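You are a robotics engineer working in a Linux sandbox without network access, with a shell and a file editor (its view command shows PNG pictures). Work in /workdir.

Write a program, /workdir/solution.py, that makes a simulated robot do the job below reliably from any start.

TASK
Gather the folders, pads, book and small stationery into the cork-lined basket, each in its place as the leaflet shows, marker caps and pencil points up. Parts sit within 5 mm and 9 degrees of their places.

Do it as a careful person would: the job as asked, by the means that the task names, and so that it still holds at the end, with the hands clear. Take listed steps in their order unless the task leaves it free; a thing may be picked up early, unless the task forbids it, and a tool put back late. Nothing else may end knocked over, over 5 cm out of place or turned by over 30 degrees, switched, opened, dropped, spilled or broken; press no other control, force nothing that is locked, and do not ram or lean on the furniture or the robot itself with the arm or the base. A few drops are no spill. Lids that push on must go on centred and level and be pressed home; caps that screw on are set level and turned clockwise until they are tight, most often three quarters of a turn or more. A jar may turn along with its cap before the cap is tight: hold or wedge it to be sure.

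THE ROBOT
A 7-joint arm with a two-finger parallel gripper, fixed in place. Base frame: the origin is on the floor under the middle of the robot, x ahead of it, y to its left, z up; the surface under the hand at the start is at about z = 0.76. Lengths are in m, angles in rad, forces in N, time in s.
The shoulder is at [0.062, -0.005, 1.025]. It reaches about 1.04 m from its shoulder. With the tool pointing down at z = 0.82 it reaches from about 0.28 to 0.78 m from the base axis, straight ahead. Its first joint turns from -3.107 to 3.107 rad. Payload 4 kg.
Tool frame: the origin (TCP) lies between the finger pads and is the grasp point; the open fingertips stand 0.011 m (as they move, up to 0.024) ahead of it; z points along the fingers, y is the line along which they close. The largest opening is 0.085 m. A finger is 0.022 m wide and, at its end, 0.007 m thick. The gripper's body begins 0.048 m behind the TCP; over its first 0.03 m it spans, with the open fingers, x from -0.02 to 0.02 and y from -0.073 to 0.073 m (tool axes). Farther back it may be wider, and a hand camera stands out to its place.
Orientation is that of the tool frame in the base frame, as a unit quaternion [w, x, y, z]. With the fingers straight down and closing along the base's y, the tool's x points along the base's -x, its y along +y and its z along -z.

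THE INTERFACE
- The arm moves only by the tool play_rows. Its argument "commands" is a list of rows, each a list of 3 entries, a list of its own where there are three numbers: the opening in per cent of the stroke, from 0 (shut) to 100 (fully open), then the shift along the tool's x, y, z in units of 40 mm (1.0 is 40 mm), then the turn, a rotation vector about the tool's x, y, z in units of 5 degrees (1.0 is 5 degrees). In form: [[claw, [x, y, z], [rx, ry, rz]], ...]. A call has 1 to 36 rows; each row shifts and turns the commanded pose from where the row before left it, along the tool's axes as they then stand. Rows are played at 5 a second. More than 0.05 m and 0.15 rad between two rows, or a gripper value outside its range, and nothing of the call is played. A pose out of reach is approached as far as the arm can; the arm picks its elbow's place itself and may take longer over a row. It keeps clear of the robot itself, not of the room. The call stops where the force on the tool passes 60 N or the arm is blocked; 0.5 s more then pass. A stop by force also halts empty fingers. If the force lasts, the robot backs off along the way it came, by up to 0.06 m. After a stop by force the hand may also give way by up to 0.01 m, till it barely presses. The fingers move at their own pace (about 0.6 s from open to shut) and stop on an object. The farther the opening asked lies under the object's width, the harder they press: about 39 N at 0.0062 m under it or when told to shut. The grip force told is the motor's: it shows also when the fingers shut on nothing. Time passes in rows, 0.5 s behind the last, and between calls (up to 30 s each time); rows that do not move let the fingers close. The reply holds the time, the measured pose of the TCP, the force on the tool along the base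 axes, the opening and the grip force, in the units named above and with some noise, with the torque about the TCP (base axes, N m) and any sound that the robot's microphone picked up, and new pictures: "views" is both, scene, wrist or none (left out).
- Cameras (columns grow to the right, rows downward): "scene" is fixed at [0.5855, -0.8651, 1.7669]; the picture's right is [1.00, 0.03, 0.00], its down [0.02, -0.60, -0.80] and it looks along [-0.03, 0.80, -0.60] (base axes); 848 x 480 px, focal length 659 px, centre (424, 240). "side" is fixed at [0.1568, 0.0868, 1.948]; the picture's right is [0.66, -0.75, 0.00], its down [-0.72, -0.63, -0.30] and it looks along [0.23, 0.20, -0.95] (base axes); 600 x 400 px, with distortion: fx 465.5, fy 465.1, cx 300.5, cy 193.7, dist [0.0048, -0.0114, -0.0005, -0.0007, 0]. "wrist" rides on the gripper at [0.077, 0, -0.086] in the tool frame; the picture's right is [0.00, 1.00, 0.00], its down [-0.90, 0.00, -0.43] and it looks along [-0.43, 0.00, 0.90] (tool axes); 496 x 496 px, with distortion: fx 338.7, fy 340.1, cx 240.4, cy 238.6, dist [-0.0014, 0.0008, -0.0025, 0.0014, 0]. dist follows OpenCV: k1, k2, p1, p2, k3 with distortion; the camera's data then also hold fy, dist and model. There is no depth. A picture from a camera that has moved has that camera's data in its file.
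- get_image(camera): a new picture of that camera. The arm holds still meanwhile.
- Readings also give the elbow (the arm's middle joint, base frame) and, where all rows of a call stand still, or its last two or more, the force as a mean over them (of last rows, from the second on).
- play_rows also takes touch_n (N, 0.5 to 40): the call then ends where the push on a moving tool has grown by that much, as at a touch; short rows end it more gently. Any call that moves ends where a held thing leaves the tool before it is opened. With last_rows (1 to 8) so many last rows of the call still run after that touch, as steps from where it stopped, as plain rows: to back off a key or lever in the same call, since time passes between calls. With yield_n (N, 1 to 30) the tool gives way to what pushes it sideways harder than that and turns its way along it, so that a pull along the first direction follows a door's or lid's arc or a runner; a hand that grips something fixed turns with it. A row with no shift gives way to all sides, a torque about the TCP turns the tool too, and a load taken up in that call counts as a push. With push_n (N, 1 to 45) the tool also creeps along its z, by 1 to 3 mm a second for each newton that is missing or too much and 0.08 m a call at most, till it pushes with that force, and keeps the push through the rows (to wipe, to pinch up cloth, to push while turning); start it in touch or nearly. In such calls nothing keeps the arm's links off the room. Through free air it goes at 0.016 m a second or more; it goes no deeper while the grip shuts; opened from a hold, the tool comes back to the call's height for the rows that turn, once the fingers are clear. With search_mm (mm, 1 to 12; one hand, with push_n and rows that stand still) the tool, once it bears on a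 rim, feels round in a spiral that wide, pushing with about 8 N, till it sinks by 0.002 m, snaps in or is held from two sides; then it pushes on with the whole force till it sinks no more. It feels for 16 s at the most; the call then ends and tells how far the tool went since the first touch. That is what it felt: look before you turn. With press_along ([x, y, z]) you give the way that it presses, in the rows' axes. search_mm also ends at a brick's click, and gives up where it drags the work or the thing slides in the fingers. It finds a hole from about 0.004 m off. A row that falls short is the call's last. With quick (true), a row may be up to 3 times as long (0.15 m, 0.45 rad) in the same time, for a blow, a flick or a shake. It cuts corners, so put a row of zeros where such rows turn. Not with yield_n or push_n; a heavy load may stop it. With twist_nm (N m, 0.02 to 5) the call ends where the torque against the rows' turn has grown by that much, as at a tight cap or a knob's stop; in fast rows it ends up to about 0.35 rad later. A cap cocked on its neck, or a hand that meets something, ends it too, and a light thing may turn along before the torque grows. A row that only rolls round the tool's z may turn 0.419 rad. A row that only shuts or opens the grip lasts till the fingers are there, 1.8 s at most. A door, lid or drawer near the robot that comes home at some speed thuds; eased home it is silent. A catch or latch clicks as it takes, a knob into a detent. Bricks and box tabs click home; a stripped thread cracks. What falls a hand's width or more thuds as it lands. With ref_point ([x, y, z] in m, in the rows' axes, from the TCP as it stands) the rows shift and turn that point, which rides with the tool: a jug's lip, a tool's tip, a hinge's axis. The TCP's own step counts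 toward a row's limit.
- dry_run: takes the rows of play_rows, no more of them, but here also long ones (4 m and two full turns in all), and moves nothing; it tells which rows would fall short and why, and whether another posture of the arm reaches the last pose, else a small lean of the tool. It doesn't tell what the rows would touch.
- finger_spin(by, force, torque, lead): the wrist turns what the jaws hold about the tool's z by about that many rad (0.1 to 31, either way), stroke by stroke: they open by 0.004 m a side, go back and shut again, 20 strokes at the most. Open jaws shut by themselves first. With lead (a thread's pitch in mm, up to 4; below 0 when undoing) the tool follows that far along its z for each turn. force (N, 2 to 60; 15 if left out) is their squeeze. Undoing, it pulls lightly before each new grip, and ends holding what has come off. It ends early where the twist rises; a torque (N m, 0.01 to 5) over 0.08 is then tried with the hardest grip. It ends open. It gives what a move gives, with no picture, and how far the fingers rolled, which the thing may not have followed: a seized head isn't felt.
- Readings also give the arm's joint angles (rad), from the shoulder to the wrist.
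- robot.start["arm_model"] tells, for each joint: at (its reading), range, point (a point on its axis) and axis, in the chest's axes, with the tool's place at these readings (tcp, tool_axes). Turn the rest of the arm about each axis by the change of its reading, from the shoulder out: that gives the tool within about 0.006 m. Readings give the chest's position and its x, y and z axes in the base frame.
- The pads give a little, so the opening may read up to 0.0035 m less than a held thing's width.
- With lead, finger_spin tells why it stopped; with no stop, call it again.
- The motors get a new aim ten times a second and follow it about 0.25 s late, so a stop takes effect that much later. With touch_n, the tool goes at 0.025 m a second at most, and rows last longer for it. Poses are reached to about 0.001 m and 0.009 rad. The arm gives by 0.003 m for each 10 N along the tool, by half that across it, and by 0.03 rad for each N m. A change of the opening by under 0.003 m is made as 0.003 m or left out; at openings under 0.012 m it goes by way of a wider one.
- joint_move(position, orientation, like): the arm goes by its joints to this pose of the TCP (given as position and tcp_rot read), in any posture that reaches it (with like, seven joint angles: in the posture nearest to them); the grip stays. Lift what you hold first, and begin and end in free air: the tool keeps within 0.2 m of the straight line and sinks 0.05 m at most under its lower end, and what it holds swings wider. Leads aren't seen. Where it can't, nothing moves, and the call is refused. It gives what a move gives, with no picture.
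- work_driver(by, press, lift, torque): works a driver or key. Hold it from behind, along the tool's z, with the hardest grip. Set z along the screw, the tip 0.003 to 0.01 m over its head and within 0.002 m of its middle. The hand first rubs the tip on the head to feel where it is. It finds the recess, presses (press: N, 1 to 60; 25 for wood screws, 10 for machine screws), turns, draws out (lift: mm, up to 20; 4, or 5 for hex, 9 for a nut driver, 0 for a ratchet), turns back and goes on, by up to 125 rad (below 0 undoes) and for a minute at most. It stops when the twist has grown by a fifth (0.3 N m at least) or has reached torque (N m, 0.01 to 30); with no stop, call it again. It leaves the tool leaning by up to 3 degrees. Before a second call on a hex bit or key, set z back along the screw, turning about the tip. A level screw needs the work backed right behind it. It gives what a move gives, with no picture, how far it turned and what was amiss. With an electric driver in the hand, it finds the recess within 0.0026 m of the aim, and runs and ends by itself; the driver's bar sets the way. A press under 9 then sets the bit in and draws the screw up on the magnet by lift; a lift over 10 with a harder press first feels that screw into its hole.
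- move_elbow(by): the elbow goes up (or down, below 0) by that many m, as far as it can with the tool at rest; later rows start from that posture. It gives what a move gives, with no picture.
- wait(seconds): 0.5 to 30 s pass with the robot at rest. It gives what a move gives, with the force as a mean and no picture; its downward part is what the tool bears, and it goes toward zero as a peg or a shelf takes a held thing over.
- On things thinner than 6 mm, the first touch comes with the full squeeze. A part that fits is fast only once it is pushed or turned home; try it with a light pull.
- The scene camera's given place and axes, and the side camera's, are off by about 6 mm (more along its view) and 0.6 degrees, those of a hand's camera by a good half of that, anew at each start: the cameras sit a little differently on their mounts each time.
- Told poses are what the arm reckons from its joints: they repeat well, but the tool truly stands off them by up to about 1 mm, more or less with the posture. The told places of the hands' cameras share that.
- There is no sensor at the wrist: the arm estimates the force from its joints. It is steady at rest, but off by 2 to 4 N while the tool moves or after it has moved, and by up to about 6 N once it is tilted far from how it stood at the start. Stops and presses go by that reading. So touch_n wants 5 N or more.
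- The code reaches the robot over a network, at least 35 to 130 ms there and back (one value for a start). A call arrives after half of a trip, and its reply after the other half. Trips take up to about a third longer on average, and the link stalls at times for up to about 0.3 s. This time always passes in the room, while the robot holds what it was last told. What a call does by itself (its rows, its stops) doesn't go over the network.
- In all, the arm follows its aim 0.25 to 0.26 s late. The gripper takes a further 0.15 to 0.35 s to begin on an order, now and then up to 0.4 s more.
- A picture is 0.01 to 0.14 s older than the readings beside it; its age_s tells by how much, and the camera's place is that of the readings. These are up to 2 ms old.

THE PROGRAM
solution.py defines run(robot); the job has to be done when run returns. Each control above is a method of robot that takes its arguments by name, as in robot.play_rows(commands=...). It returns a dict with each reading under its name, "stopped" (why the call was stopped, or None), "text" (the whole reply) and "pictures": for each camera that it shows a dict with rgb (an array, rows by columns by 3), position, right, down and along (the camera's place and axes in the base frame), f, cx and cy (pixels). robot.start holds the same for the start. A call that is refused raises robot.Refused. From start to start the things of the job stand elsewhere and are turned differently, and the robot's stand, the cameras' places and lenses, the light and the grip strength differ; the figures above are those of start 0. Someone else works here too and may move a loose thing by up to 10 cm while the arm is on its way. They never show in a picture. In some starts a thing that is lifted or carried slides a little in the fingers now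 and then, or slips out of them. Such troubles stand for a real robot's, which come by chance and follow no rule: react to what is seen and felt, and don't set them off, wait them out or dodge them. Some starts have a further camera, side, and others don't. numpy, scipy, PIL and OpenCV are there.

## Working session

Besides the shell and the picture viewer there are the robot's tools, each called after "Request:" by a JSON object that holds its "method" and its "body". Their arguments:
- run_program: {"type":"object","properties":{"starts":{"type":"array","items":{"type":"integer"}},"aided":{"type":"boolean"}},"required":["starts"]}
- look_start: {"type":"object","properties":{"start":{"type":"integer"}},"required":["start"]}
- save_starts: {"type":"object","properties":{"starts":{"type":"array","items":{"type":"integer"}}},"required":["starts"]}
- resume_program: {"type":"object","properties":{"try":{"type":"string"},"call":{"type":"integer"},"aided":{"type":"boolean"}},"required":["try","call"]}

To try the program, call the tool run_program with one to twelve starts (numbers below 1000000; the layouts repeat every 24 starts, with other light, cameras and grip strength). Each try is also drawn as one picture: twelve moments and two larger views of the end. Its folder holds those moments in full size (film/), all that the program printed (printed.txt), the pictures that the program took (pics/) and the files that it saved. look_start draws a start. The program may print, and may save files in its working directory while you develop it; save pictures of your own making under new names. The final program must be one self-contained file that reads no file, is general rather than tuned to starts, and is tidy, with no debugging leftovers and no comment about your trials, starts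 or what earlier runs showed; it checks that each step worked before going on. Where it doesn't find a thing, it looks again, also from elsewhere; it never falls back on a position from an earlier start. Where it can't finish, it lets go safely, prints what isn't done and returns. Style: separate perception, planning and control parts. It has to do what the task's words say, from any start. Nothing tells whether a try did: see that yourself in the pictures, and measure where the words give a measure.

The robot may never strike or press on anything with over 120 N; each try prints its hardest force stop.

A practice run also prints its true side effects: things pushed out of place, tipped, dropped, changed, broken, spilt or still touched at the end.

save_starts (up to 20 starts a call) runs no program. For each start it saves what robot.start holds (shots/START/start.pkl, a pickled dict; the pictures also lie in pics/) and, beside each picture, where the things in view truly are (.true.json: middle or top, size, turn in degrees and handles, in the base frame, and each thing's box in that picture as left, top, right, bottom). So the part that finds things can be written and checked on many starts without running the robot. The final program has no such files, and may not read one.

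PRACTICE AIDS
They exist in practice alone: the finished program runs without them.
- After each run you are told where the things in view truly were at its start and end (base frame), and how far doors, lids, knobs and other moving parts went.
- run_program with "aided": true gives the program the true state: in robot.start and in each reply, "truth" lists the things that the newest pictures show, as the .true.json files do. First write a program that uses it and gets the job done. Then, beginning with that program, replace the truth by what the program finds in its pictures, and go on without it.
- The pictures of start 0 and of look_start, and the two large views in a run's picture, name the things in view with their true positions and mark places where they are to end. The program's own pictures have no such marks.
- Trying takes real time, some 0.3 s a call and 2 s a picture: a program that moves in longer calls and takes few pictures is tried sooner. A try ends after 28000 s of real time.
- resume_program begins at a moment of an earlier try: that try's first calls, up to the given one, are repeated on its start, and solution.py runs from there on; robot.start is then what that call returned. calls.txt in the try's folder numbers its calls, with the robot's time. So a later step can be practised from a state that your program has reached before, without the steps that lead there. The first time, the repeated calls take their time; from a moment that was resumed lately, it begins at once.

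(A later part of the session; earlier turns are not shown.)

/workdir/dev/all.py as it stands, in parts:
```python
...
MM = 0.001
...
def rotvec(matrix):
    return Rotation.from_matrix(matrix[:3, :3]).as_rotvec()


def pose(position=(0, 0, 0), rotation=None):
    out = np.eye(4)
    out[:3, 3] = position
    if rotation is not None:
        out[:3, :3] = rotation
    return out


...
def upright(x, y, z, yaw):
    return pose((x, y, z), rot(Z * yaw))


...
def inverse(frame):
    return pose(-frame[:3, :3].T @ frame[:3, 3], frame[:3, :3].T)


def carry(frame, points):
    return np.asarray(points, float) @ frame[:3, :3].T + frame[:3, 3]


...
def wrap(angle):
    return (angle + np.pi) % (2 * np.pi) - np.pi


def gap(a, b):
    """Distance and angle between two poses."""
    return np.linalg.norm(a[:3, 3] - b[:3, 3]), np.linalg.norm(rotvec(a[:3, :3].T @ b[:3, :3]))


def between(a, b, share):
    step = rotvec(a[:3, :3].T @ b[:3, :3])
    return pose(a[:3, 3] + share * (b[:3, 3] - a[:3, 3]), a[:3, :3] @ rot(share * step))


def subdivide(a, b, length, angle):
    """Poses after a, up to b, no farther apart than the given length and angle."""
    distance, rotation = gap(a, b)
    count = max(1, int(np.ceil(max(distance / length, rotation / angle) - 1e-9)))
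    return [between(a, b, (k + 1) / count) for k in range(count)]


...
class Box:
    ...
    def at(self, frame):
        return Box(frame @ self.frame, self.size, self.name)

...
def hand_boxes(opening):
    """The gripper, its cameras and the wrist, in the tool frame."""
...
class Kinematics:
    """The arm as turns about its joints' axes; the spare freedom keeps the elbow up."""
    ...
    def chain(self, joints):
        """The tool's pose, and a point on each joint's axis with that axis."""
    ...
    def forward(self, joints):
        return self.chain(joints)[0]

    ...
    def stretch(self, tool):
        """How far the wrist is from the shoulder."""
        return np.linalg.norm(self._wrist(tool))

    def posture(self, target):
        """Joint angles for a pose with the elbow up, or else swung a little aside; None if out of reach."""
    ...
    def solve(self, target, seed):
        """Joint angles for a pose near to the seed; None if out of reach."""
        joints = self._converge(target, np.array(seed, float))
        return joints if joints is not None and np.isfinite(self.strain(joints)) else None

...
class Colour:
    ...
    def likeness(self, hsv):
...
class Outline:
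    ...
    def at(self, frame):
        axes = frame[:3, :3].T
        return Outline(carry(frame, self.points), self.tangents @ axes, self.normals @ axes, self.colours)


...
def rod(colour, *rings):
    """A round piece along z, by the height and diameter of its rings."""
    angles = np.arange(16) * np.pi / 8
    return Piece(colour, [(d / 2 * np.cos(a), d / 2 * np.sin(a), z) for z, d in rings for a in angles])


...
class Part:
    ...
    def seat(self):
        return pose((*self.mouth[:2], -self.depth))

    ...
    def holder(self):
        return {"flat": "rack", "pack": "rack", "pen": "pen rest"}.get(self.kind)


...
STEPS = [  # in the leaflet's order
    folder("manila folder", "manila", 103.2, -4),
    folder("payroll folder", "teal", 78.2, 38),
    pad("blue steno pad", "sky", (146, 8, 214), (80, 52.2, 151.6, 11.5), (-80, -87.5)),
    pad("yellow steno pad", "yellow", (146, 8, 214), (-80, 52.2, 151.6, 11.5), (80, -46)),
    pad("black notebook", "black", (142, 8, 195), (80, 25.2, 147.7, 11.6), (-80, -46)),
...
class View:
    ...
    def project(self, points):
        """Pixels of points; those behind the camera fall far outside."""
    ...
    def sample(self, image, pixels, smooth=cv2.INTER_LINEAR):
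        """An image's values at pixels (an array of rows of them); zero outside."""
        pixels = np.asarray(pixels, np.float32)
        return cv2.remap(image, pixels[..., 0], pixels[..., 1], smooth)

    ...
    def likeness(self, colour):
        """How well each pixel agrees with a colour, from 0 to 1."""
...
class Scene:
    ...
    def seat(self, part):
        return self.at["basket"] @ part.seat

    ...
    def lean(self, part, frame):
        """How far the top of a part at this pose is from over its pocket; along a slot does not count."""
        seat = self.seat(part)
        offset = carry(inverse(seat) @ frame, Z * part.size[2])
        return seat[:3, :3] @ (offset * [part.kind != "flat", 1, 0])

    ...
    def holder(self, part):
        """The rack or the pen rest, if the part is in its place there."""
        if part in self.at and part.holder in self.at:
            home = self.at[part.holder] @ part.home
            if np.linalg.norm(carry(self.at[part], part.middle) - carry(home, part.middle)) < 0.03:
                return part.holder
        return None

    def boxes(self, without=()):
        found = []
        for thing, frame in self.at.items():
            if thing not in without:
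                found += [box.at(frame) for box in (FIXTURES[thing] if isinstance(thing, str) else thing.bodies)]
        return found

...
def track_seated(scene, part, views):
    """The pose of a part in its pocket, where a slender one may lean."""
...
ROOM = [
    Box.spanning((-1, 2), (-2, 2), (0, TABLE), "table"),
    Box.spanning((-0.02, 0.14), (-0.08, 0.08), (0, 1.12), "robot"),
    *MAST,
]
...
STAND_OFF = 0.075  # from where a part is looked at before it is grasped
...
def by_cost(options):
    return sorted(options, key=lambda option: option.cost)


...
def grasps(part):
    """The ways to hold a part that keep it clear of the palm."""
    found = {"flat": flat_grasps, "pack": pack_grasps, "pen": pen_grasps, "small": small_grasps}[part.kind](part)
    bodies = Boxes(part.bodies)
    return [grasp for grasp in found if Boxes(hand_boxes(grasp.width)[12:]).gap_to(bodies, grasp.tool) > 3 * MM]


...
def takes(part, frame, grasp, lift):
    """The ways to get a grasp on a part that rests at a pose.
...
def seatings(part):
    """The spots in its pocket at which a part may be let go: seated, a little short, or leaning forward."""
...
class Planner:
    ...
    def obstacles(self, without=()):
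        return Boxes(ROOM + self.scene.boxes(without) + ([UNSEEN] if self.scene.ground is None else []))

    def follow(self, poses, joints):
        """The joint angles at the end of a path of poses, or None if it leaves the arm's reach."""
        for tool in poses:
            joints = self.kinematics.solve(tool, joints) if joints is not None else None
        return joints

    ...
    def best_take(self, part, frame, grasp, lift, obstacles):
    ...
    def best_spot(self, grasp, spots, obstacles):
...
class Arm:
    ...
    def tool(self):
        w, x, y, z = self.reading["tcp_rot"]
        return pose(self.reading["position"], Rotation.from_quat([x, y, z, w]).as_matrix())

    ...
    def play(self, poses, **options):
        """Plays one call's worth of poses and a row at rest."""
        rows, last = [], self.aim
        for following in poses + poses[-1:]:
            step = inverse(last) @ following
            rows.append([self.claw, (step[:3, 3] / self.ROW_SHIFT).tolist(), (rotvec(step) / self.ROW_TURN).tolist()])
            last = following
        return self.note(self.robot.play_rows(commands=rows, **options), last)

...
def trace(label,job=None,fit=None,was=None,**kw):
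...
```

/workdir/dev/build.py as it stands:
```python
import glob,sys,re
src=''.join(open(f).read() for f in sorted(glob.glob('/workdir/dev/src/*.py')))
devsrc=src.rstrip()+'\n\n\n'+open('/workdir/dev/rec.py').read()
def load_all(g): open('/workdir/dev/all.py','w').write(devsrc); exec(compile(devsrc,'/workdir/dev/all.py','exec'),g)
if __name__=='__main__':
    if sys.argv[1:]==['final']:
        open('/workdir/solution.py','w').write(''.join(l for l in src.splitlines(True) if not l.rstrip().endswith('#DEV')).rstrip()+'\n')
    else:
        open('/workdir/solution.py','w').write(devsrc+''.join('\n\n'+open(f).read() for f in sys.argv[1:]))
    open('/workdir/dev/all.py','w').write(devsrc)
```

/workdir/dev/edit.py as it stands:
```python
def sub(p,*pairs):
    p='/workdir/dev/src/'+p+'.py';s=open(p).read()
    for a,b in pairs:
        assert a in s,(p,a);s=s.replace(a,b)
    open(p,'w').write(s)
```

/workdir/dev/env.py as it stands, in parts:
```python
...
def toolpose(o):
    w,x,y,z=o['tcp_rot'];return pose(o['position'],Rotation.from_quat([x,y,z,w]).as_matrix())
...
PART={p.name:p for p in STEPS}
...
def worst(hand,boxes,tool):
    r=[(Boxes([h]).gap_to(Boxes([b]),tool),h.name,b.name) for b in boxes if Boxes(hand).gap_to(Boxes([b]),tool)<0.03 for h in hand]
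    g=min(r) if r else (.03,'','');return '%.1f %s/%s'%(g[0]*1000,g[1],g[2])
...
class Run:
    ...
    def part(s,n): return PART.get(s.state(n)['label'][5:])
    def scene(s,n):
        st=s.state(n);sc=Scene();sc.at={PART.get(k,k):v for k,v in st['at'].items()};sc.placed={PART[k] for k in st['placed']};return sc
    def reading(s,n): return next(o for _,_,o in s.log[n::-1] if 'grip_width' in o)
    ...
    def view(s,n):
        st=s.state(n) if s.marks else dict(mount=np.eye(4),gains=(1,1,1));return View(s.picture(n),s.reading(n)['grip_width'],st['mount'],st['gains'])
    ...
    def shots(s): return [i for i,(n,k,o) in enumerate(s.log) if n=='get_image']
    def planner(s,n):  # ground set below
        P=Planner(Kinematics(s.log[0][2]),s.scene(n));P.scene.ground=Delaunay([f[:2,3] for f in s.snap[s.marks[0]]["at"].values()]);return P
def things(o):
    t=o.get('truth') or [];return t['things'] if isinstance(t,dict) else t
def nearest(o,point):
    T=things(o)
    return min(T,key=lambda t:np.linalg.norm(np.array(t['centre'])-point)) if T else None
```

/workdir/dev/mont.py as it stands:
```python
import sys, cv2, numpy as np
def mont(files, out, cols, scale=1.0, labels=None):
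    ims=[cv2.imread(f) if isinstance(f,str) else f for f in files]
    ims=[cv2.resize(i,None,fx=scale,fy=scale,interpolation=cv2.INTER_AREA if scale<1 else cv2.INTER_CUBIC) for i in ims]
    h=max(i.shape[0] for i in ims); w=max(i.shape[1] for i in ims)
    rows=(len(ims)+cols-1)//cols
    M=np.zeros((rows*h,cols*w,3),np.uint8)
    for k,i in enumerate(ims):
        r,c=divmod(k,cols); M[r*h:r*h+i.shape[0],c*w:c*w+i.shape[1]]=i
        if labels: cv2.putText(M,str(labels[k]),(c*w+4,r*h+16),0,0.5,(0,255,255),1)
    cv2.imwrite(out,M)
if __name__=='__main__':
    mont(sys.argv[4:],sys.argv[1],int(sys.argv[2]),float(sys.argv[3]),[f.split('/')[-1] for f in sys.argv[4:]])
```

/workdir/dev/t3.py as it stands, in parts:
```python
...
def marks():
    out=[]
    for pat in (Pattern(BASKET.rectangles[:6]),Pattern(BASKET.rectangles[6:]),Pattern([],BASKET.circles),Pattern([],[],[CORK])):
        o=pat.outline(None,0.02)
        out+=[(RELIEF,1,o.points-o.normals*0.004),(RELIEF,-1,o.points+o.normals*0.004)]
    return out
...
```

```bash
cd /workdir; for n in 0 1 2 3 4 5 6 7 8 9 10 11; do echo -n "$n: "; awk '/==== battery/{f=1} /==== book/{f=0} f' runs/011_start$n/trace.txt | grep -E "plan|grip|insert|TROUBLE" | cut -c6-70 | head -8 | tr '\n' ';'; echo; done; cd dev; cat > t21.py <<'EOF'
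from env import *
R=Run(sys.argv[1]);n=int(sys.argv[2]);p=PART[sys.argv[3]];P=R.planner(n+1);sc=P.scene;k=P.kinematics;ob=P.obstacles([p]);bx=ROOM+sc.boxes([p]);B=sc.at['basket']
for g in by_cost(grasps(p))[:int(sys.argv[4])]:
    lift=P.LIFTS[sc.holder(p)];t=P.best_take(p,sc.at[p],g,lift,ob);s=P.best_spot(g,seatings(p),ob);T=sc.at[p]@by_cost(takes(p,sc.at[p],g,lift))[0].tool
    print('%.1f'%g.cost,g.tool[:3,2].round(2),g.tool[:3,0].round(1),'take',t and '%.1f'%t.cost,worst(hand_boxes(g.wide),bx,T),'|',worst(hand_boxes(g.wide),bx,T@pose(-Z*STAND_OFF)),'str %.2f'%k.stretch(T),k.posture(T) is not None,'| spot',s and '%.1f'%s.cost)
EOF
grep -n "==== battery" ../runs/011_start10/trace.txt | head -2
```

```text
0: plan cost 0.5 final True short 0.0 lean 0.0;grip width 64.5 want 62.0;insert aside 0.0 0.0 0.0 sunk -0.3 of 28.2 stopped True;insert aside 1.4 1.4 0.0 sunk -2.7 of 28.2 stopped True;insert aside -1.4 -1.4 0.0 sunk 27.2 of 28.2 stopped False;
1: plan cost 2.3 final True short 0.0 lean 0.0;grip width 63.9 want 62.0;insert aside 0.0 0.0 0.0 sunk 27.5 of 28.2 stopped False;
2: plan cost 0.4 final True short 0.0 lean 0.0;grip width 64.4 want 62.0;insert aside 0.0 0.0 0.0 sunk -0.8 of 28.2 stopped True;insert aside 1.4 1.4 0.0 sunk -2.8 of 28.2 stopped True;insert aside -1.4 -1.4 0.0 sunk 27.1 of 28.2 stopped False;
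3: plan cost 9.2 final False short -26.4 lean 0.1;grip width 17.2 want 17.0;plan cost 0.9 final True short 0.0 lean 0.0;grip width 64.0 want 62.0;insert aside 0.0 0.0 -0.0 sunk 26.9 of 28.2 stopped False;
4: plan cost 1.8 final True short 0.0 lean 0.0;grip width 64.0 want 62.0;insert aside 0.0 0.0 -0.0 sunk 28.0 of 28.2 stopped False;
5: plan cost 0.8 final True short 0.0 lean 0.0;grip width 64.0 want 62.0;insert aside 0.0 0.0 0.0 sunk 27.4 of 28.2 stopped False;
6: plan cost 0.2 final True short 0.0 lean 0.0;grip width 64.4 want 62.0;insert aside 0.0 0.0 -0.0 sunk 27.4 of 28.2 stopped False;
7: plan cost 8.2 final True short 13.1 lean 4.0;grip width 64.0 want 62.0;insert aside -0.0 0.0 0.0 sunk 14.5 of 15.1 stopped False;
8: plan cost 1.3 final True short 0.0 lean 0.0;grip width 64.0 want 62.0;insert aside 0.0 0.0 0.0 sunk 21.0 of 28.2 stopped True;
9: plan cost 1.0 final True short 0.0 lean 0.0;grip width 64.0 want 62.0;insert aside 0.0 0.0 -0.0 sunk 28.4 of 28.2 stopped False;
10: TROUBLE why there is no way to take it;TROUBLE why there is no way to take it;TROUBLE why there is no way to take it;TROUBLE why there is no way to take it;TROUBLE why there is no way to take it;TROUBLE why there is no way to take it;TROUBLE why there is no way to take it;TROUBLE why there is no way to take it;
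11: plan cost 1.3 final True short 0.0 lean 0.0;grip width 63.9 want 62.0;insert aside 0.0 0.0 0.0 sunk 23.7 of 28.2 stopped True;
113: 289 ==== battery pack t=758 wall 1045 cpu 61
115: 290 ==== battery pack t=758 wall 1048 cpu 62
```

```bash
cd /workdir/dev; python3 t21.py 011_start10 289 "battery pack" 40 | cut -c1-150 | sed -n '1,4p;8,12p;21,32p'; python3 - <<'EOF'
from env import *
for r,a,b in (('011_start0',214,236),('011_start8',296,310)):
    R=Run(r);p=PART['battery pack'];B=R.scene(b).at['basket'];g=carry(B@p.seat,Z*p.size[2]/2);A=R.scene(a).at[p];hold=None
    for n in range(a,b):
        c,k,o=R.log[n];ts=[t for t in things(o) if 'batter' in t['name']]
        if 'position' in o and ts:
            t=ts[0];T=toolpose(o)
            print(n,c[:5],'w %.1f'%(o['grip_width']*1000),'in tool',np.round(carry(inverse(T),t['centre'])*1000,1),'seat',np.round(B[:3,:3].T@(t['centre']-g)*1000,1),t['tilt'],t.get('turn'),np.round(o['wrist_force'],1))
    print(t)
EOF
```

```text
0.0 [ 0.    0.5  -0.87] [ 0.  -0.9 -0.5] take None -3.1 camera/red notebook | -4.6 finger/red notebook str 0.42 True | spot 3.3
0.3 [ 0.    0.42 -0.91] [ 0.  -0.9 -0.4] take None -3.8 camera/red notebook | 3.7 palm/red notebook str 0.44 True | spot 2.0
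0.3 [ 0.    0.57 -0.82] [ 0.  -0.8 -0.6] take None -2.2 camera/red notebook | -17.2 finger/red notebook str 0.41 True | spot None
0.7 [ 0.    0.34 -0.94] [ 0.  -0.9 -0.3] take None -3.8 camera/red notebook | 4.7 palm/red notebook str 0.45 True | spot 0.8
1.0 [ 0.    0.5  -0.87] [0.  0.9 0.5] take None 0.1 camera/blue steno pad | -4.6 finger/red notebook str 0.42 True | spot None
1.3 [ 0.    0.77 -0.64] [ 0.  -0.6 -0.8] take None -27.8 camera/cork | -20.5 finger/red notebook str 0.40 True | spot None
1.3 [ 0.    0.42 -0.91] [0.  0.9 0.4] take None -11.2 camera/blue steno pad | 3.7 palm/red notebook str 0.44 True | spot 6.9
1.3 [ 0.    0.57 -0.82] [0.  0.8 0.6] take None 3.7 palm/red notebook | -17.2 finger/red notebook str 0.41 True | spot None
1.7 [ 0.    0.34 -0.94] [0.  0.9 0.3] take None -22.2 camera/blue steno pad | 4.7 palm/red notebook str 0.45 True | spot 8.1
3.0 [ 0.71  0.   -0.71] [0.7 0.  0.7] take None -13.9 finger/blue steno pad | 15.2 pad/blue steno pad str 0.35 True | spot None
3.0 [-0.71 -0.   -0.71] [-0.7  0.   0.7] take None -47.7 wrist/book | -39.9 palm/book str 0.72 False | spot None
3.2 [ 0.82  0.   -0.57] [0.6 0.  0.8] take None -14.0 finger/blue steno pad | 15.3 pad/blue steno pad str 0.34 True | spot None
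3.2 [-0.82 -0.   -0.57] [-0.6  0.   0.8] take None -47.7 wrist/book | -50.2 palm/book str 0.75 False | spot None
3.4 [ 0.91  0.   -0.42] [0.4 0.  0.9] take None -12.6 finger/blue steno pad | 15.3 pad/blue steno pad str 0.34 True | spot None
3.4 [-0.91 -0.   -0.42] [-0.4  0.   0.9] take None -50.2 palm/book | -50.2 palm/book str 0.78 False | spot None
4.0 [ 0.71  0.   -0.71] [-0.7  0.  -0.7] take None -13.9 finger/blue steno pad | 15.2 pad/blue steno pad str 0.35 True | spot None
4.0 [-0.71 -0.   -0.71] [ 0.7  0.  -0.7] take None -57.7 camera/book | -39.9 palm/book str 0.72 False | spot None
4.2 [ 0.82  0.   -0.57] [-0.6  0.  -0.8] take None -14.0 finger/blue steno pad | 15.3 pad/blue steno pad str 0.34 True | spot None
4.2 [-0.82 -0.   -0.57] [ 0.6  0.  -0.8] take None -47.7 wrist/book | -50.2 palm/book str 0.75 False | spot None
4.4 [ 0.91  0.   -0.42] [-0.4  0.  -0.9] take None -12.6 finger/blue steno pad | 15.3 pad/blue steno pad str 0.34 True | spot None
4.4 [-0.91 -0.   -0.42] [ 0.4  0.  -0.9] take None -50.2 palm/book | -50.2 palm/book str 0.78 False | spot None
215 play_ w 76.5 in tool [-13.1  -0.4  39.7] seat [-308.7 -115.4  -21.5] 0 None [ 1.9 -0.5 -0.1]
216 play_ w 76.5 in tool [-13.1   0.2   5. ] seat [-308.7 -115.4  -21.5] 0 None [ 2.   0.1 -1.5]
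217 play_ w 64.5 in tool [-13.5  -0.4   5.3] seat [-309.4 -114.7  -21.5] 0 None [ 1.9 -0.1 -1.6]
218 play_ w 64.5 in tool [-13.6  -0.    5.1] seat [-308.7 -115.4   23.5] 0 None [-0.2  1.3 -2.8]
219 play_ w 64.5 in tool [-14.3  -0.2   5. ] seat [-309.4 -114.6  155.5] 0 None [ 0.7  1.4 -2. ]
220 joint w 64.5 in tool [-13.7   0.2   5.4] seat [ -0.1  -0.3 154.5] 0 None [-0.2  0.1 -3.6]
222 play_ w 64.5 in tool [-13.9   0.3   5.3] seat [-0.8  0.3 40.5] 0 None [ 0.5 -0.6 -1. ]
224 play_ w 64.5 in tool [-13.9  -0.4   5.7] seat [-0.1  1.1 41.5] 0 None [ 1.7 -0.7 -2.3]
225 play_ w 64.5 in tool [-13.4  -0.2   4.9] seat [-0.1 -0.4 29.5] 0 None [-0.5 -0.5 -0.5]
226 play_ w 64.5 in tool [-13.5   0.1   5.2] seat [-0.1  1.1 41.5] 0 None [ 0.6 -0.4 -4.5]
227 play_ w 64.5 in tool [-13.1   0.1   5.6] seat [-0.1  2.5 40.5] 0 None [ 0.5 -0.4 -4.2]
228 play_ w 64.5 in tool [-13.7   0.1   5.4] seat [-0.1  3.9 31.5] 0 None [ 0.7 -1.5 -1.7]
229 play_ w 64.5 in tool [-14.2  -0.2   5.3] seat [ 0.6  3.2 40.5] 1 None [ 1.1  0.8 -3.2]
230 play_ w 64.5 in tool [-13.6  -0.2   5.2] seat [-0.1 -1.8 40.5] 1 None [ 2.  -0.4 -3. ]
231 play_ w 64.5 in tool [-13.5  -0.6   5.4] seat [ 0.6 -1.1  1.5] 0 None [0.8 0.7 2.5]
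232 play_ w 67.5 in tool [-16.8  -0.    4.5] seat [-0.1 -0.4  1.5] 0 None [-0.2 -0.6 -1.4]
233 play_ w 67.5 in tool [-15.9   0.7  59.9] seat [-0.1 -0.4  1.5] 0 None [-0.2 -0.9 -1.5]
235 play_ w 67.5 in tool [ 52.4   0.5 180.2] seat [-0.1 -0.4  1.5] 0 None [ 0.8 -0.6 -1.6]
{'name': 'battery pack', 'centre': [0.449, 0.319, 0.843], 'size': [0.075, 0.017, 0.11], 'yaw': -47.0, 'tilt': 0, 'foot_top_z': [0.788, 0.898]}
296 play_ w 64.0 in tool [-13.2  -0.2   3.5] seat [-284.8  -72.3  -22.5] 0 None [-0.4  1.7  1.6]
297 play_ w 64.0 in tool [-12.7   0.2   3.1] seat [-284.2  -73.    22.5] 0 None [-0.2  2.  -1.9]
298 play_ w 64.0 in tool [-12.8   0.2   3.4] seat [-284.2  -73.    61.5] 0 None [-1.2  2.9 -2.4]
299 joint w 64.0 in tool [-11.4   1.5   8.7] seat [ -5.6 -47.7  56.8] 4 None [-0.9  2.2 -1.5]
301 play_ w 64.0 in tool [-11.7   0.6   8.2] seat [ 0.1  1.8 33.8] 4 None [ 0.2  0.  -1.8]
303 play_ w 64.0 in tool [-11.6   0.5   8. ] seat [ 0.1  1.8 34.8] 4 None [-0.1 -0.1 -2.2]
304 play_ w 64.0 in tool [-11.9   1.2   9. ] seat [0.2 3.2 0.8] 4 None [-0.2  1.4  0.3]
305 play_ w 64.0 in tool [-11.6   1.4   8.2] seat [-0.6  2.5  1.8] 4 None [ 1.8  2.1 -2.1]
306 play_ w 64.0 in tool [-11.1   0.7   8.9] seat [-0.6  2.5  0.8] 4 None [-1.2  1.7  0.2]
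307 play_ w 67.2 in tool [-8.6  2.2  7.8] seat [-1.3 -1.   0.8] 0 None [-2.6  2.  -1.2]
308 play_ w 67.2 in tool [-8.4  2.1 62.4] seat [-1.3 -1.   0.8] 0 None [-0.6  1.7 -1.1]
{'name': 'battery pack', 'centre': [0.482, 0.354, 0.843], 'size': [0.075, 0.017, 0.11], 'yaw': -45.0, 'tilt': 0, 'foot_top_z': [0.788, 0.898]}
```

```bash
cd /workdir; grep -v "as much as" runs/011_start11/trace.txt | awk '$1>=244 && $1<=270 || $1>=364 && $1<=400' | cut -c1-120; echo; grep -v "as much as" runs/011_start2/trace.txt | awk '$1>=34 && $1<=70' | cut -c1-120; echo;  grep -v "as much as" runs/011_start3/trace.txt | awk '$1>=440 && $1<=475' | cut -c1-120
```

```text
 244 near sup 0.84 n 144 d -0.0 -0.0 -0.1 r -0.0 0.0 -0.0
 247 grip width 8.2 want 7.4
 252 basket sup 0.88 n 16 d -2.9 -1.4 0.0 r -0.0 0.0 -0.3
 254 basket sup 0.89 n 230 d -4.0 0.2 0.0 r 0.0 0.0 0.3
 254 NOTE basket doubted
 260 basket sup 0.94 n 560 d -0.8 0.2 0.3 r -0.0 -0.0 0.1
 263 basket sup 0.89 n 164 d -3.2 -0.4 -0.0 r 0.0 0.0 0.2
 265 basket sup 0.86 n 229 d -1.8 -0.1 0.0 r 0.0 0.0 0.1
 267 insert aside 0.0 -0.0 0.0 sunk 42.8 of 43.2 stopped False
 270 seated sup 0.64 n 98 part left pencil lean 6.1 -3.9 0.0
 270 ==== right pencil t=695 wall 1020 cpu 32
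 270 plan cost 2.3 final True short 0.0 lean 0.0
 369 track sup 0.87 n 73 d 0.8 0.5 0.1 r -0.0 0.0 0.3
 371 near sup 0.10 n 89 d 6.9 5.9 -0.0 r 0.0 -0.0 -3.6
 372 TROUBLE why it is not where it was
 373 ==== yellow stapler t=993 wall 1326 cpu 46
 378 yellow stapler sup 0.92 n 73 d -53.5 9.2 -0.1 r -0.0 -0.0 0.1
 378 plan cost 12.3 final True short 8.6 lean 22.0
 382 track sup 0.86 n 80 d 0.6 0.2 0.1 r 0.0 -0.0 -0.2
 384 near sup 0.85 n 92 d -0.0 -0.3 0.0 r 0.0 -0.0 -0.2
 387 grip width 66.0 want 66.0
 391 basket sup 0.86 n 197 d 3.0 0.5 -0.0 r 0.0 -0.0 -0.2
 393 basket sup 0.70 n 217 d 1.9 0.5 -0.0 r 0.0 -0.0 -0.2
 395 insert aside -0.0 0.0 0.0 sunk -0.2 of 0.6 stopped False
 398 seated sup 0.89 n 76 part yellow stapler lean 0.6 1.7 0.0
 398 ==== red stapler t=1047 wall 1375 cpu 51
 398 plan cost 13.0 final False short -46.9 lean 0.0

  35 grip width 5.9 want 6.0
  39 basket sup 0.96 n 488 d 0.6 -0.1 -0.0 r 0.0 0.0 -0.0
  41 TROUBLE why the way down was not free
  42 ==== manila folder t=109 wall 150 cpu 15
  47 basket sup 0.97 n 1569 d -0.4 0.5 0.2 r -0.1 -0.0 0.0
  49 basket sup 0.96 n 552 d 0.3 -0.6 0.0 r 0.0 0.0 0.0
  51 basket sup 0.97 n 582 d 0.6 -0.7 0.0 r -0.0 -0.0 0.1
  55 insert aside 0.0 0.0 0.0 sunk 13.3 of 48.2 stopped True
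  59 stand short 21.5
  63 NOTE squared slide 1.7
  66 insert aside 0.0 0.0 0.0 sunk 47.3 of 48.2 stopped False
  69 seated sup 0.85 n 79 part manila folder lean 0.0 0.0 -0.0
  69 ==== payroll folder t=170 wall 238 cpu 17
  69 plan cost 1.4 final True short 0.0 lean 0.5

 441 basket sup 0.88 n 195 d -0.8 -0.0 0.0 r 0.0 0.0 -0.0
 443 insert aside 0.0 0.0 0.0 sunk 36.2 of 38.2 stopped False
 446 seated sup 0.78 n 85 part blue marker lean -1.1 1.1 0.0
 446 ==== yellow stapler t=1054 wall 1357 cpu 58
 446 plan cost 11.7 final True short 8.5 lean 16.0
 452 track sup 0.15 n 89 d 0.9 2.8 0.0 r -0.0 0.0 -3.3
 453 TROUBLE why it is not where it was
 454 ==== yellow stapler t=1082 wall 1379 cpu 61
 459 yellow stapler sup 0.91 n 78 d 38.9 -52.3 0.0 r 0.0 -0.0 7.0
 459 plan cost 4.0 final True short 2.6 lean 6.0
 462 track sup 0.80 n 81 d -0.5 0.3 -0.2 r 0.0 -0.0 -0.2
 464 near sup 0.76 n 97 d 0.5 0.1 -0.2 r 0.0 -0.0 0.3
 467 grip width 22.1 want 22.0
 471 basket sup 0.88 n 291 d 0.8 -0.1 0.0 r -0.0 -0.0 0.2
 473 basket sup 0.85 n 268 d 0.4 -0.0 -0.0 r 0.0 -0.0 -0.0
 475 insert aside 0.0 0.0 0.0 sunk 7.1 of 6.6 stopped False
```

```bash
cd /workdir/dev; cat > t22.py <<'EOF'
from env import *
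import re
rows=[]
for d in sorted(glob.glob(f'/workdir/runs/{sys.argv[1]}*'),key=lambda d:int(d.split('start')[1])):
    R=Run(d.split('/')[-1]);B0=R.scene(R.marks[0]+1).at['basket'];L=open(R.d+'/trace.txt').read().splitlines()
    # true basket from the final truth
    A=[];b=[]
    for p in STEPS:
        g=carry(B0@p.seat,Z*p.size[2]/2)
        for c,k,o in R.log[::-1]:
            t=nearest(o,g)
            if t and np.linalg.norm(t['centre']-g)<.012:
                e=B0[:3,:3].T@(t['centre']-g)*1000;u,v=p.mouth[:2]
                if t['tilt']<=1:
                    A.append([0,1,u]);b.append(e[1])
                    if p.kind!='flat': A.append([1,0,-v]);b.append(e[0])
                break
    x=np.linalg.lstsq(np.array(A),np.array(b),rcond=None)[0];BT=B0@upright(x[0]*MM,x[1]*MM,0,x[2]*MM)
    print(d[-7:],'true-first %.1f %.1f yaw %.2f'%(x[0],x[1],np.degrees(x[2]*MM)),end=' ')
    done=set()
    for l in L:
        m=re.match(r' *(\d+) insert aside (\S+) (\S+)',l)
        if not m: continue
        n=int(m[1]);p=R.part(n)
        if p is None or p in done: continue
        done.add(p)
        fb=[(k[0],v) for k,v in R.snap.items() if isinstance(k,tuple) and k[1]=='basket' and k[0]<n][-1]
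        cnt=int([x for x in L if x.startswith('%4d basket'%fb[0])][0].split(' n ')[1].split()[0]);Bn=between(fb[1][1],fb[1][0],cnt/(cnt+300) if cnt>=100 else 0)
        o=R.log[n-1][2] if 'position' in R.log[n-1][2] else R.log[n-2][2];g=carry(BT@p.seat,Z*(p.size[2]/2+p.depth+.012));t=nearest(o,g)
        if not t or np.linalg.norm(t['centre']-g)>.02 or t['tilt']>1: continue
        f=lambda v:(B0[:3,:3].T@v*1000)[:2]
        rows.append((p.kind,f(t['centre']-g),f((Bn@p.seat)[:3,3]-(B0@p.seat)[:3,3]),f((fb[1][0]@p.seat)[:3,3]-(Bn@p.seat)[:3,3])))
    print()
for kind in ('flat','pack','pen','small'):
    e,u,w=(np.array([r[i] for r in rows if r[0]==kind]) for i in (1,2,3));rms=lambda a:np.sqrt((a**2).mean(0)).round(2)
    print(kind,len(e),'now',rms(e),'max',np.abs(e).max(0).round(1),'no updates',rms(e-u),np.abs(e-u).max(0).round(1),'half',rms(e-u/2),'last fit',rms(e+w),'mean',e.mean(0).round(2))
EOF
python3 t22.py 011
```

```text
_start0 true-first -0.6 -0.2 yaw -0.03 
_start1 true-first -0.6 0.9 yaw 0.20 
_start2 true-first -0.3 0.3 yaw 0.19 
_start3 true-first -1.0 0.8 yaw 0.09 
_start4 true-first -0.6 1.3 yaw -0.10 
_start5 true-first -1.2 -0.4 yaw 0.45 
_start6 true-first -0.1 1.1 yaw -0.12 
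_start7 true-first -2.1 -0.7 yaw 0.29 
_start8 true-first -0.6 1.0 yaw 0.09 
_start9 true-first -1.2 0.5 yaw -0.03 
start10 true-first -0.4 1.0 yaw 0.32 
start11 true-first -2.4 0.6 yaw 0.14 
flat 77 now [1.82 1.08] max [4.1 2.3] no updates [1.67 0.96] [3.9 2.2] half [1.74 1.01] last fit [1.86 1.1 ] mean [ 0.54 -0.69]
pack 8 now [0.55 0.93] max [0.9 1.7] no updates [0.71 0.95] [1.6 1.6] half [0.6  0.91] last fit [0.55 1.05] mean [0.17 0.58]
pen 58 now [1.24 0.78] max [4.5 2.4] no updates [1.29 0.77] [3.4 1.9] half [1.03 0.74] last fit [1.77 1.14] mean [-0.17 -0.1 ]
small 11 now [0.86 0.64] max [1.9 1. ] no updates [0.95 0.53] [1.6 1. ] half [0.88 0.54] last fit [0.8 0.7] mean [0.47 0.38]
```

```bash
cd /workdir/dev; sed -i "s/rows.append((p.kind,/rows.append((p.name if len(sys.argv)>2 else p.kind,/; s/^for kind in ('flat','pack','pen','small'):/for kind in dict.fromkeys(r[0] for r in rows):/" t22.py; cat >> t22.py <<'EOF'
    if len(sys.argv)>2: print('     ',e[:,0].round(1))
EOF
python3 t22.py 011 1 | tail -n +13 | cut -c1-170 | head -26
```

```text
manila folder 11 now [1.65 0.87] max [2.5 2.1] no updates [1.36 0.58] [2.  1.1] half [1.49 0.66] last fit [1.8  1.01] mean [ 1.09 -0.55]
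      [ 2.5 -0.6  2.1 -1.6  1.9  1.4  0.6  0.5  2.1  2.3  0.9]
payroll folder 10 now [1.55 1.31] max [3.2 2. ] no updates [1.33 1.09] [2.5 1.9] half [1.43 1.19] last fit [1.64 1.35] mean [ 1.02 -0.82]
      [ 0.3  0.3  1.6  1.3 -1.5  0.8  1.6  0.6  3.2  1.9]
blue steno pad 11 now [1.7  1.09] max [3.3 1.8] no updates [1.63 0.93] [3.1 1.5] half [1.66 1.  ] last fit [1.69 1.15] mean [-0.27 -0.99]
      [-3.3 -0.7 -1.5  0.4 -1.4  0.7 -1.   2.6 -1.1  2.5 -0.1]
yellow steno pad 11 now [2.28 1.3 ] max [3.9 2.2] no updates [2.05 1.16] [3.6 2.2] half [2.16 1.22] last fit [2.34 1.32] mean [ 1.61 -1.1 ]
      [ 1.1  1.3  2.3  2.7 -1.4 -0.3 -0.1  3.6  1.9  2.7  3.9]
black notebook 12 now [2.22 0.98] max [4.1 1.7] no updates [2.12 1.04] [3.9 1.6] half [2.16 1.  ] last fit [2.22 0.96] mean [-1.05 -0.4 ]
      [-4.1  0.3 -0.9  1.7 -2.4 -2.5 -3.9  2.6 -0.5 -1.8 -1.1 -0.1]
red notebook 11 now [1.5  0.81] max [2.6 1.9] no updates [1.38 0.81] [2.4 1.7] half [1.44 0.8 ] last fit [1.53 0.76] mean [ 0.29 -0.52]
      [-2.4  1.3 -0.   1.8  0.6 -0.5 -1.6 -0.4  1.9  2.6 -0. ]
battery pack 8 now [0.55 0.93] max [0.9 1.7] no updates [0.71 0.95] [1.6 1.6] half [0.6  0.91] last fit [0.55 1.05] mean [0.17 0.58]
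      [ 0.2  0.1  0.3  0.8 -0.4 -0.8  0.2  0.9]
book 11 now [1.58 1.1 ] max [2.9 2.3] no updates [1.58 1.02] [2.8 2.2] half [1.58 1.05] last fit [1.62 1.08] mean [ 1.29 -0.52]
      [-0.1  2.1  1.9  0.6  1.3 -0.1  1.5  1.3  2.   0.7  2.9]
left pencil 12 now [0.9  1.12] max [1.3 2.4] no updates [1.26 1.07] [2.4 1.9] half [0.99 1.09] last fit [1.15 1.17] mean [ 0.44 -0.61]
      [-0.3  1.1  0.5  1.1 -0.4  1.3  1.2  0.5  1.2  0.5 -1.3 -0.1]
right pencil 12 now [1.16 0.83] max [2.3 1.7] no updates [1.38 0.76] [3.4 1.7] half [1.06 0.77] last fit [1.49 1.66] mean [ 0.08 -0.22]
      [ 0.   0.1  0.8  0.7  1.6  1.3 -1.3 -1.5  0.8  0.8 -2.3 -0.1]
red marker 12 now [1.15 0.47] max [2.5 1.1] no updates [1.36 0.64] [2.3 1.5] half [1.02 0.49] last fit [2.03 0.61] mean [0.03 0.14]
      [ 0.7  0.1  1.3  0.5 -0.3  1.1  0.7 -0.5  0.7  0.7 -2.5 -2.1]
green marker 12 now [1.18 0.79] max [2.5 1.4] no updates [1.3  0.75] [2.8 1.4] half [0.92 0.73] last fit [1.78 1.16] mean [-0.35  0.07]
      [ 0.5  0.1 -0.3  1.  -0.3  1.1  0.4 -1.5  0.5 -1.  -2.5 -2.1]
blue marker 10 now [1.75 0.47] max [4.5 1. ] no updates [1.07 0.44] [2.  0.6] half [1.15 0.38] last fit [2.28 0.71] mean [-1.21  0.17]
      [-1.2  0.1  0.1 -1.4 -0.3 -1.5 -0.4 -1.9 -4.5 -1.1]
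```

```bash
cd /workdir/dev; cat > t23.py <<'EOF'
from env import *
import re,collections
rows=collections.defaultdict(list)
for d in sorted(glob.glob(f'/workdir/runs/{sys.argv[1]}*'),key=lambda d:int(d.split('start')[1])):
    R=Run(d.split('/')[-1]);L=open(R.d+'/trace.txt').read().splitlines();done=set();first=R.scene(R.marks[0]+1)
    for i,l in enumerate(L):
        m=re.match(r' *(\d+) grip',l)
        if not m: continue
        n=int(m[1]);p=R.part(n)
        if p is None or p in done: continue
        done.add(p)
        F={lab:[v for k,v in R.snap.items() if isinstance(k,tuple) and k[1]==lab and k[0]<n][-1] for lab in('track','near')}
        k=[k for k in R.snap if isinstance(k,tuple) and k[1]=='near' and k[0]<n][-1][0]
        o=R.reading(k);mid=p.middle+(Z*.0095 if 'grey' in p.name else 0);t=nearest(o,carry(F['near'][0],mid))
        if not t or np.linalg.norm(t['centre']-carry(F['near'][0],mid))>.015: continue
        err=lambda f:(carry(inverse(f),t['centre'])-mid)*1000
        rows[p.name if p.kind=='flat' else p.kind].append((err(F['track'][1]),err(F['track'][0]),err(F['near'][0])))
for k,v in rows.items():
    v=np.array(v);print(k,len(v),'mean/sd  prior',v[:,0].mean(0).round(1),v[:,0].std(0).round(1),'track',v[:,1].mean(0).round(1),v[:,1].std(0).round(1),'near',v[:,2].mean(0).round(1),v[:,2].std(0).round(1))
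    if k in PART: print('    ',v[:,2,0].round(1))
EOF
python3 t23.py 011
```

```text
manila folder 12 mean/sd  prior [-0.  -0.   0.6] [1.2 0.5 0. ] track [-0.   0.3  0.5] [1.2 0.5 0.1] near [-0.   0.3  0.3] [1.2 0.5 0.1]
     [-0.1 -0.3  0.   1.1 -0.4 -0.9  0.8 -3.   0.8  0.7  2.  -1.3]
payroll folder 12 mean/sd  prior [ 0.  -0.   0.6] [1.3 0.6 0. ] track [0.  0.  0.6] [1.3 0.6 0.1] near [0.  0.1 0.7] [1.3 0.7 0.1]
     [ 0.5  0.2  0.2  1.1 -0.2 -1.7  0.9 -3.   1.1  0.7  1.7 -1. ]
blue steno pad 11 mean/sd  prior [-0.3 -1.2  0.1] [0.5 2.3 0.3] track [-0.5 -1.5  0.3] [0.8 2.2 0.3] near [-0.8 -1.3  0.4] [0.8 2.5 0.3]
     [-2.2  0.2 -1.6  0.2 -0.9 -1.5 -0.7 -1.   0.5 -0.4 -1.3]
yellow steno pad 12 mean/sd  prior [0.2 0.  0.2] [0.8 0.9 0.6] track [0.8 0.  0.3] [0.9 0.9 0.5] near [ 0.8 -0.1  0.3] [1.2 0.6 0.5]
     [ 0.4  0.9  1.2  1.2 -0.4 -2.2  1.2  0.   2.   1.1  2.9  1.4]
black notebook 12 mean/sd  prior [-0.1 -0.2 -0. ] [0.9 3.2 1. ] track [-0.7 -0.3  0. ] [0.6 3.3 1. ] near [-0.6 -1.3  0.2] [1.1 2.8 1. ]
     [-3.   1.  -0.4  0.4 -1.2 -1.1 -1.2  0.3  0.1 -1.3  0.2 -1.3]
red notebook 12 mean/sd  prior [ 0.4 -0.2 -0.2] [0.9 2.1 0.7] track [-0.4 -1.1 -0.1] [1.4 2.  0.7] near [-0.6 -1.1  0.1] [1.6 2.  0.8]
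     [-2.9 -0.1 -2.8  0.7 -0.7 -1.5 -1.5 -1.6  1.   1.3  2.2 -0.8]
pack 11 mean/sd  prior [-0.4  0.7  0. ] [0.9 0.6 0. ] track [ 0.2  0.4 -0.2] [0.5 0.7 0.8] near [-0.1  0.5  0. ] [1.  0.7 1. ]
book 12 mean/sd  prior [0.1 1.5 0.2] [1.1 2.8 1.6] track [0.7 0.9 0.4] [0.7 2.7 1.7] near [0.7 1.  0.6] [0.7 2.7 1.5]
     [-0.2  0.9  0.5  0.9  1.9 -0.3  0.5 -0.6  1.4  0.6  1.7  0.6]
pen 60 mean/sd  prior [-0.  -1.   0.1] [0.  1.7 0.8] track [-0.   0.5  0.1] [0.  0.6 0.9] near [-0.   0.6  0. ] [0.1 0.6 0.9]
small 36 mean/sd  prior [-0.6  0.2 -0.5] [1.1 0.7 0.1] track [-1.   0.2 -0.5] [1.1 0.7 0.2] near [-1.   0.2 -0.6] [1.2 0.7 0.4]
```

```bash
cd /workdir/dev; cat > t24.py <<'EOF'
from env import *
def track(k,q,poses,w):
    q=q.copy()
    for T in poses:
        for _ in range(10):
            tool,points,axes=k.chain(q);e=np.r_[T[:3,3]-tool[:3,3],.3*rotvec(T[:3,:3]@tool[:3,:3].T)]
            if np.abs(e).max()<2e-4: break
            J=np.vstack([np.cross(axes,tool[:3,3]-points).T,.3*axes.T]);W=np.ones(7);W[2]=w;J=J*W
            q=q+W*(J.T@np.linalg.solve(J@J.T+1e-4*np.eye(6),e))
    return q
rows=[]
for s in (0,1,3,8,11):
    R=Run('011_start%d'%s);k=Kinematics(R.log[0][2])
    for n,(c,a,o) in enumerate(R.log):
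        if c!='play_rows' or 'position' not in o: continue
        p=R.reading(n-1);A,B=toolpose(p),toolpose(o)
        if gap(A,B)[0]<.05: continue
        q0,q1=np.array(p['joint angles']),np.array(o['joint angles']);off=inverse(A)@k.forward(q0)
        P=[x@off for x in subdivide(A,B,.02,.1)]
        rows.append([q0[2],q1[2]-q0[2],q0[5],q1[5],o['time']-p['time'],len(a['commands'])]+[np.abs(wrap(track(k,q0,P,w)-q1)).max() for w in (0,.3,.6,1)]+[track(k,q0,P,1)[2]-q0[2]])
r=np.array(rows);print(len(r),'max joint err pct 50/90/99 for w=0,.3,.6,1\n',np.percentile(r[:,6:10],[50,90,99],axis=0))
print(r[np.argsort(-r[:,6])[:14]].round(2))
print('near singular',r[np.minimum(abs(r[:,2]),abs(r[:,3]))<.3][:14].round(2))
EOF
python3 t24.py
```

```text
467 max joint err pct 50/90/99 for w=0,.3,.6,1
 [[0.009  0.0079 0.0069 0.0051]
 [0.0724 0.0595 0.0383 0.0178]
 [0.2781 0.2356 0.1054 0.0776]]
[[ 0.03 -0.16  0.46  0.06  5.5   7.    0.68  0.27  0.07  0.01 -0.16]
 [ 0.    0.48  0.71  0.87  4.5   9.    0.59  0.43  0.16  0.06  0.52]
 [ 0.04  0.17  0.36  0.1   3.6   5.    0.4   0.25  0.1   0.02  0.16]
 [-0.21  0.05 -0.09  0.05  2.8  11.    0.3   0.01  0.01  0.01  0.05]
 [-0.07  0.24  0.57  0.34  3.9   9.    0.3   0.22  0.1   0.    0.24]
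 [-0.16  0.27  0.05  0.56  3.6   9.    0.27  0.18  0.08  0.01  0.26]
 [-0.01 -0.25  1.46  1.62  2.5   6.    0.25  0.25  0.25  0.25  0.  ]
 [-0.08 -0.24  1.68  1.88  6.3  14.    0.24  0.23  0.21  0.19 -0.05]
 [ 0.15  0.22  0.19  0.36  2.8  11.    0.23  0.16  0.07  0.    0.22]
 [-0.42 -0.2   0.63  1.04  3.3  12.    0.2   0.16  0.09  0.02 -0.21]
 [-0.47  0.17 -0.33  0.24  2.7  10.    0.17  0.71  0.71  0.71 -0.54]
 [ 0.47 -0.17  0.52  0.32  6.9   9.    0.17  0.15  0.1   0.06 -0.1 ]
 [ 0.01  0.16  0.38  0.92  2.7  10.    0.17  0.13  0.07  0.    0.17]
 [ 0.11 -0.16  1.09  1.02  5.6  25.    0.16  0.14  0.08  0.   -0.16]]
near singular [[ 0.03 -0.16  0.46  0.06  5.5   7.    0.68  0.27  0.07  0.01 -0.16]
 [-0.21  0.05 -0.09  0.05  2.8  11.    0.3   0.01  0.01  0.01  0.05]
 [-0.16  0.27  0.05  0.56  3.6   9.    0.27  0.18  0.08  0.01  0.26]
 [ 0.14  0.07  0.28  0.44  2.7  11.    0.07  0.06  0.04  0.03  0.04]
 [ 0.15  0.22  0.19  0.36  2.8  11.    0.23  0.16  0.07  0.    0.22]
 [-0.48 -0.13 -0.27 -0.75  6.9   9.    0.13  0.11  0.08  0.04 -0.09]
 [-0.47  0.17 -0.33  0.24  2.7  10.    0.17  0.71  0.71  0.71 -0.54]
 [-0.03  0.02  0.29  0.42  2.8  11.    0.03  0.01  0.01  0.02  0.04]
 [ 0.02  0.    0.26  0.42  2.8  11.    0.    0.    0.01  0.01 -0.01]
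 [-0.01 -0.14  0.18  0.35  2.8  11.    0.15  0.1   0.05  0.01 -0.14]
 [ 0.04  0.17  0.36  0.1   3.6   5.    0.4   0.25  0.1   0.02  0.16]
 [ 0.23 -0.11  0.04  0.25  2.8  11.    0.11  0.06  0.02  0.02 -0.11]
 [ 0.12 -0.07  0.25  0.52  8.4   6.    0.07  0.06  0.03  0.01 -0.08]]
```

```bash
cd /workdir/dev; cat > t25.py <<'EOF'
from env import *
import re
# gathers inspect groups for pens: (run, part, [picture numbers])
def groups(run):
    R=Run(run);L=open(R.d+'/trace.txt').read().splitlines();shots=R.shots();out=[];last=None
    for l in L:
        m=re.match(r' *(\d+) inspect sup (\S+) n (\d+) part (.*) lean',l)
        if not m: continue
        n=int(m[1]);p=PART[m[4]];w=[s for s in shots if s<=n and 'wrist' in R.log[s][2]['pictures']]
        if last and last[0] is p and w[-2]==last[1][-1] and len(last[1])==2: continue
        last=(p,w[-2:]);out.append(last)
    return R,out
if __name__=='__main__':
  for s in range(12):
    R,G=groups('011_start%d'%s);seen=set()
    for p,ns in G:
        if p.kind!='pen' or p in seen: continue
        seen.add(p);sc=R.scene(ns[0]+1);sc.at[p]=sc.seat(p);vs=[R.view(n) for n in ns];f=track_seated(sc,p,vs)
        pts=carry(f.frame,[Z*z for z in np.linspace(.06,.15,12)]);H=[]
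        for v in vs: v.likeness('green');H.append(v.sample(v.maps['hsv'],v.project(pts)[None])[0])
        H=np.vstack(H);print(s,p.name,'%.2f'%f.support,np.percentile(H[:,0],[10,50,90]).round(),np.percentile(H[:,1],[10,50,90]).round(2),np.percentile(H[:,2],[10,50,90]).round(2))
EOF
python3 t25.py
```

```text
0 left pencil 0.50 [ 60.  79. 121.] [0.32 0.38 0.43] [0.19 0.23 0.32]
0 right pencil 0.47 [ 56.  82. 122.] [0.31 0.34 0.39] [0.2  0.27 0.37]
0 red marker 0.76 [  1.   3. 291.] [0.14 0.63 0.74] [0.6  0.69 0.84]
0 green marker 0.74 [112. 127. 130.] [0.36 0.47 0.55] [0.4  0.53 0.63]
1 left pencil 0.38 [51. 69. 90.] [0.33 0.38 0.45] [0.19 0.24 0.39]
1 right pencil 0.40 [48. 74. 92.] [0.33 0.35 0.44] [0.19 0.28 0.44]
2 left pencil 0.52 [ 49.  68. 104.] [0.36 0.39 0.45] [0.22 0.25 0.36]
2 right pencil 0.51 [51. 68. 92.] [0.35 0.38 0.44] [0.23 0.33 0.47]
3 left pencil 0.36 [50. 66. 93.] [0.36 0.4  0.46] [0.17 0.21 0.27]
3 right pencil 0.42 [40. 63. 79.] [0.33 0.4  0.5 ] [0.2  0.24 0.3 ]
4 left pencil 0.32 [51. 63. 86.] [0.35 0.39 0.42] [0.22 0.27 0.38]
4 right pencil 0.40 [45. 63. 85.] [0.36 0.39 0.48] [0.25 0.29 0.34]
5 left pencil 0.32 [46. 64. 70.] [0.38 0.4  0.44] [0.24 0.31 0.39]
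5 right pencil 0.37 [52. 66. 78.] [0.39 0.4  0.45] [0.25 0.31 0.32]
6 right pencil 0.29 [47. 55. 59.] [0.4  0.43 0.46] [0.24 0.32 0.38]
6 left pencil 0.29 [47. 57. 76.] [0.38 0.42 0.48] [0.22 0.24 0.27]
8 left pencil 0.28 [ 64.  79. 102.] [0.37 0.39 0.42] [0.19 0.23 0.31]
8 right pencil 0.44 [ 54.  86. 100.] [0.35 0.36 0.39] [0.25 0.31 0.36]
9 left pencil 0.29 [ 59.  79. 106.] [0.34 0.38 0.4 ] [0.17 0.21 0.28]
9 right pencil 0.34 [52. 73. 89.] [0.33 0.35 0.39] [0.2  0.26 0.35]
10 right pencil 0.41 [ 53.  87. 109.] [0.35 0.39 0.43] [0.23 0.28 0.34]
11 left pencil 0.26 [52. 58. 80.] [0.36 0.4  0.47] [0.17 0.23 0.29]
11 right pencil 0.38 [45. 68. 87.] [0.36 0.38 0.51] [0.23 0.31 0.34]
```

```bash
cd /workdir/dev; python3 - <<'EOF'
from edit import sub
sub('c1_shapes',('''    "teal": Colour''','''    "glossy green": Colour((52, 150), (0.3, 1), (0.14, 2)),  # mirrors the cork when seen lengthwise
    "teal": Colour'''),
('''    angles = np.arange(16) * np.pi / 8
''','''    angles = np.linspace(0, 2 * np.pi, 16 if rings[0][1] > 10 else 8, endpoint=False)
'''))
sub('c2_things',('rod("green", (18.3, 7)','rod("glossy green", (18.3, 7)'))
EOF
cat > t26.py <<'EOF'
from t25 import *
for s in range(12):
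    R,G=groups('011_start%d'%s);out=[];cnt={}
    for p,ns in G:
        if 'pencil' not in p.name or cnt.get(p,0)>=3: continue
        cnt[p]=cnt.get(p,0)+1;sc=R.scene(ns[0]+1);sc.at[p]=sc.seat(p);vs=[R.view(n) for n in ns];f=track_seated(sc,p,vs)
        B=sc.at['basket'];g=carry(B@p.seat,p.middle);t=nearest(R.reading(ns[0]),g);e=B[:3,:3].T@(t['centre']-g)*1000;l=B[:3,:3].T@sc.lean(p,f.frame)*1000
        out.append('%s %.2f/%d (%.0f %.0f)%s'%(p.name[0],f.support,f.count,l[0],l[1],' ABSENT' if np.linalg.norm(e)>12 else '[%.0f %.0f]'%tuple(e[:2])))
    print(s,'; '.join(out))
EOF
python3 t26.py
```

```text
0 l 0.76/67 (0 9)[-1 5]; l 0.17/61 (0 1) ABSENT; r 0.71/58 (-0 -1)[-1 -0]; l 0.18/61 (-1 1) ABSENT; r 0.70/58 (-0 -1)[-1 -0]
1 l 0.61/55 (4 -8)[2 -3]; r 0.64/54 (5 -9)[3 -3]; l 0.62/55 (4 -9)[2 -3]; l 0.66/54 (4 -8)[2 -3]; r 0.65/55 (5 -8)[3 -3]; r 0.72/53 (5 -9)[3 -3]
2 l 0.74/60 (-1 0)[-0 1]; r 0.74/58 (7 -5)[4 -2]; r 0.22/63 (10 0) ABSENT; r 0.24/60 (2 -1) ABSENT; l 0.80/60 (-1 0)[-0 1]; l 0.81/61 (-1 1)[-0 1]
3 l 0.62/66 (1 2)[1 2]; r 0.62/66 (1 2)[0 2]; l 0.58/66 (1 2)[1 2]; l 0.59/66 (1 2)[1 2]; r 0.60/66 (1 1)[0 2]; r 0.66/65 (1 1)[0 2]
4 l 0.52/63 (10 -1)[4 -1]; r 0.57/59 (2 -0)[0 1]; l 0.53/63 (10 -2)[4 -1]; l 0.49/61 (10 -1)[4 -1]; r 0.57/61 (2 -0)[0 1]; r 0.57/59 (2 -1)[0 1]
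5 l 0.54/54 (4 -7)[1 -4]; l 0.55/54 (4 -7)[1 -4]; l 0.55/54 (4 -7)[1 -4]; r 0.62/60 (1 0)[-1 -0]; r 0.66/60 (2 0)[-1 -0]; r 0.62/61 (1 0)[-1 -0]
6 r 0.54/52 (4 -13)[1 -6]; r 0.53/51 (4 -14)[1 -6]; r 0.52/51 (4 -13)[1 -6]; l 0.56/60 (2 -1)[2 -0]; l 0.52/60 (3 -1)[2 -0]; l 0.50/59 (2 -1)[2 -0]
7 
8 l 0.54/67 (0 3)[0 3]; r 0.72/61 (1 -0)[1 2]; l 0.54/66 (0 3)[0 3]; l 0.52/67 (-0 3)[0 3]; r 0.64/63 (1 -1)[1 2]; r 0.69/65 (1 0)[1 2]
9 l 0.55/65 (1 1)[1 1]; r 0.57/56 (8 -8)[4 -4]; l 0.58/64 (1 0)[1 1]; l 0.57/64 (2 1)[1 1]; r 0.58/56 (8 -9)[4 -4]; r 0.60/58 (9 -8)[4 -4]
10 r 0.65/60 (-1 1)[-1 1]; r 0.67/64 (-1 2)[-1 1]; r 0.69/63 (-1 2)[-1 1]
11 l 0.49/59 (6 -4)[2 -2]; r 0.56/61 (-1 -0)[-1 -0]; l 0.56/59 (6 -4)[2 -2]; l 0.53/58 (6 -4)[2 -2]; r 0.59/61 (-1 -1)[-1 -0]; r 0.59/60 (-1 -1)[-1 -0]
```

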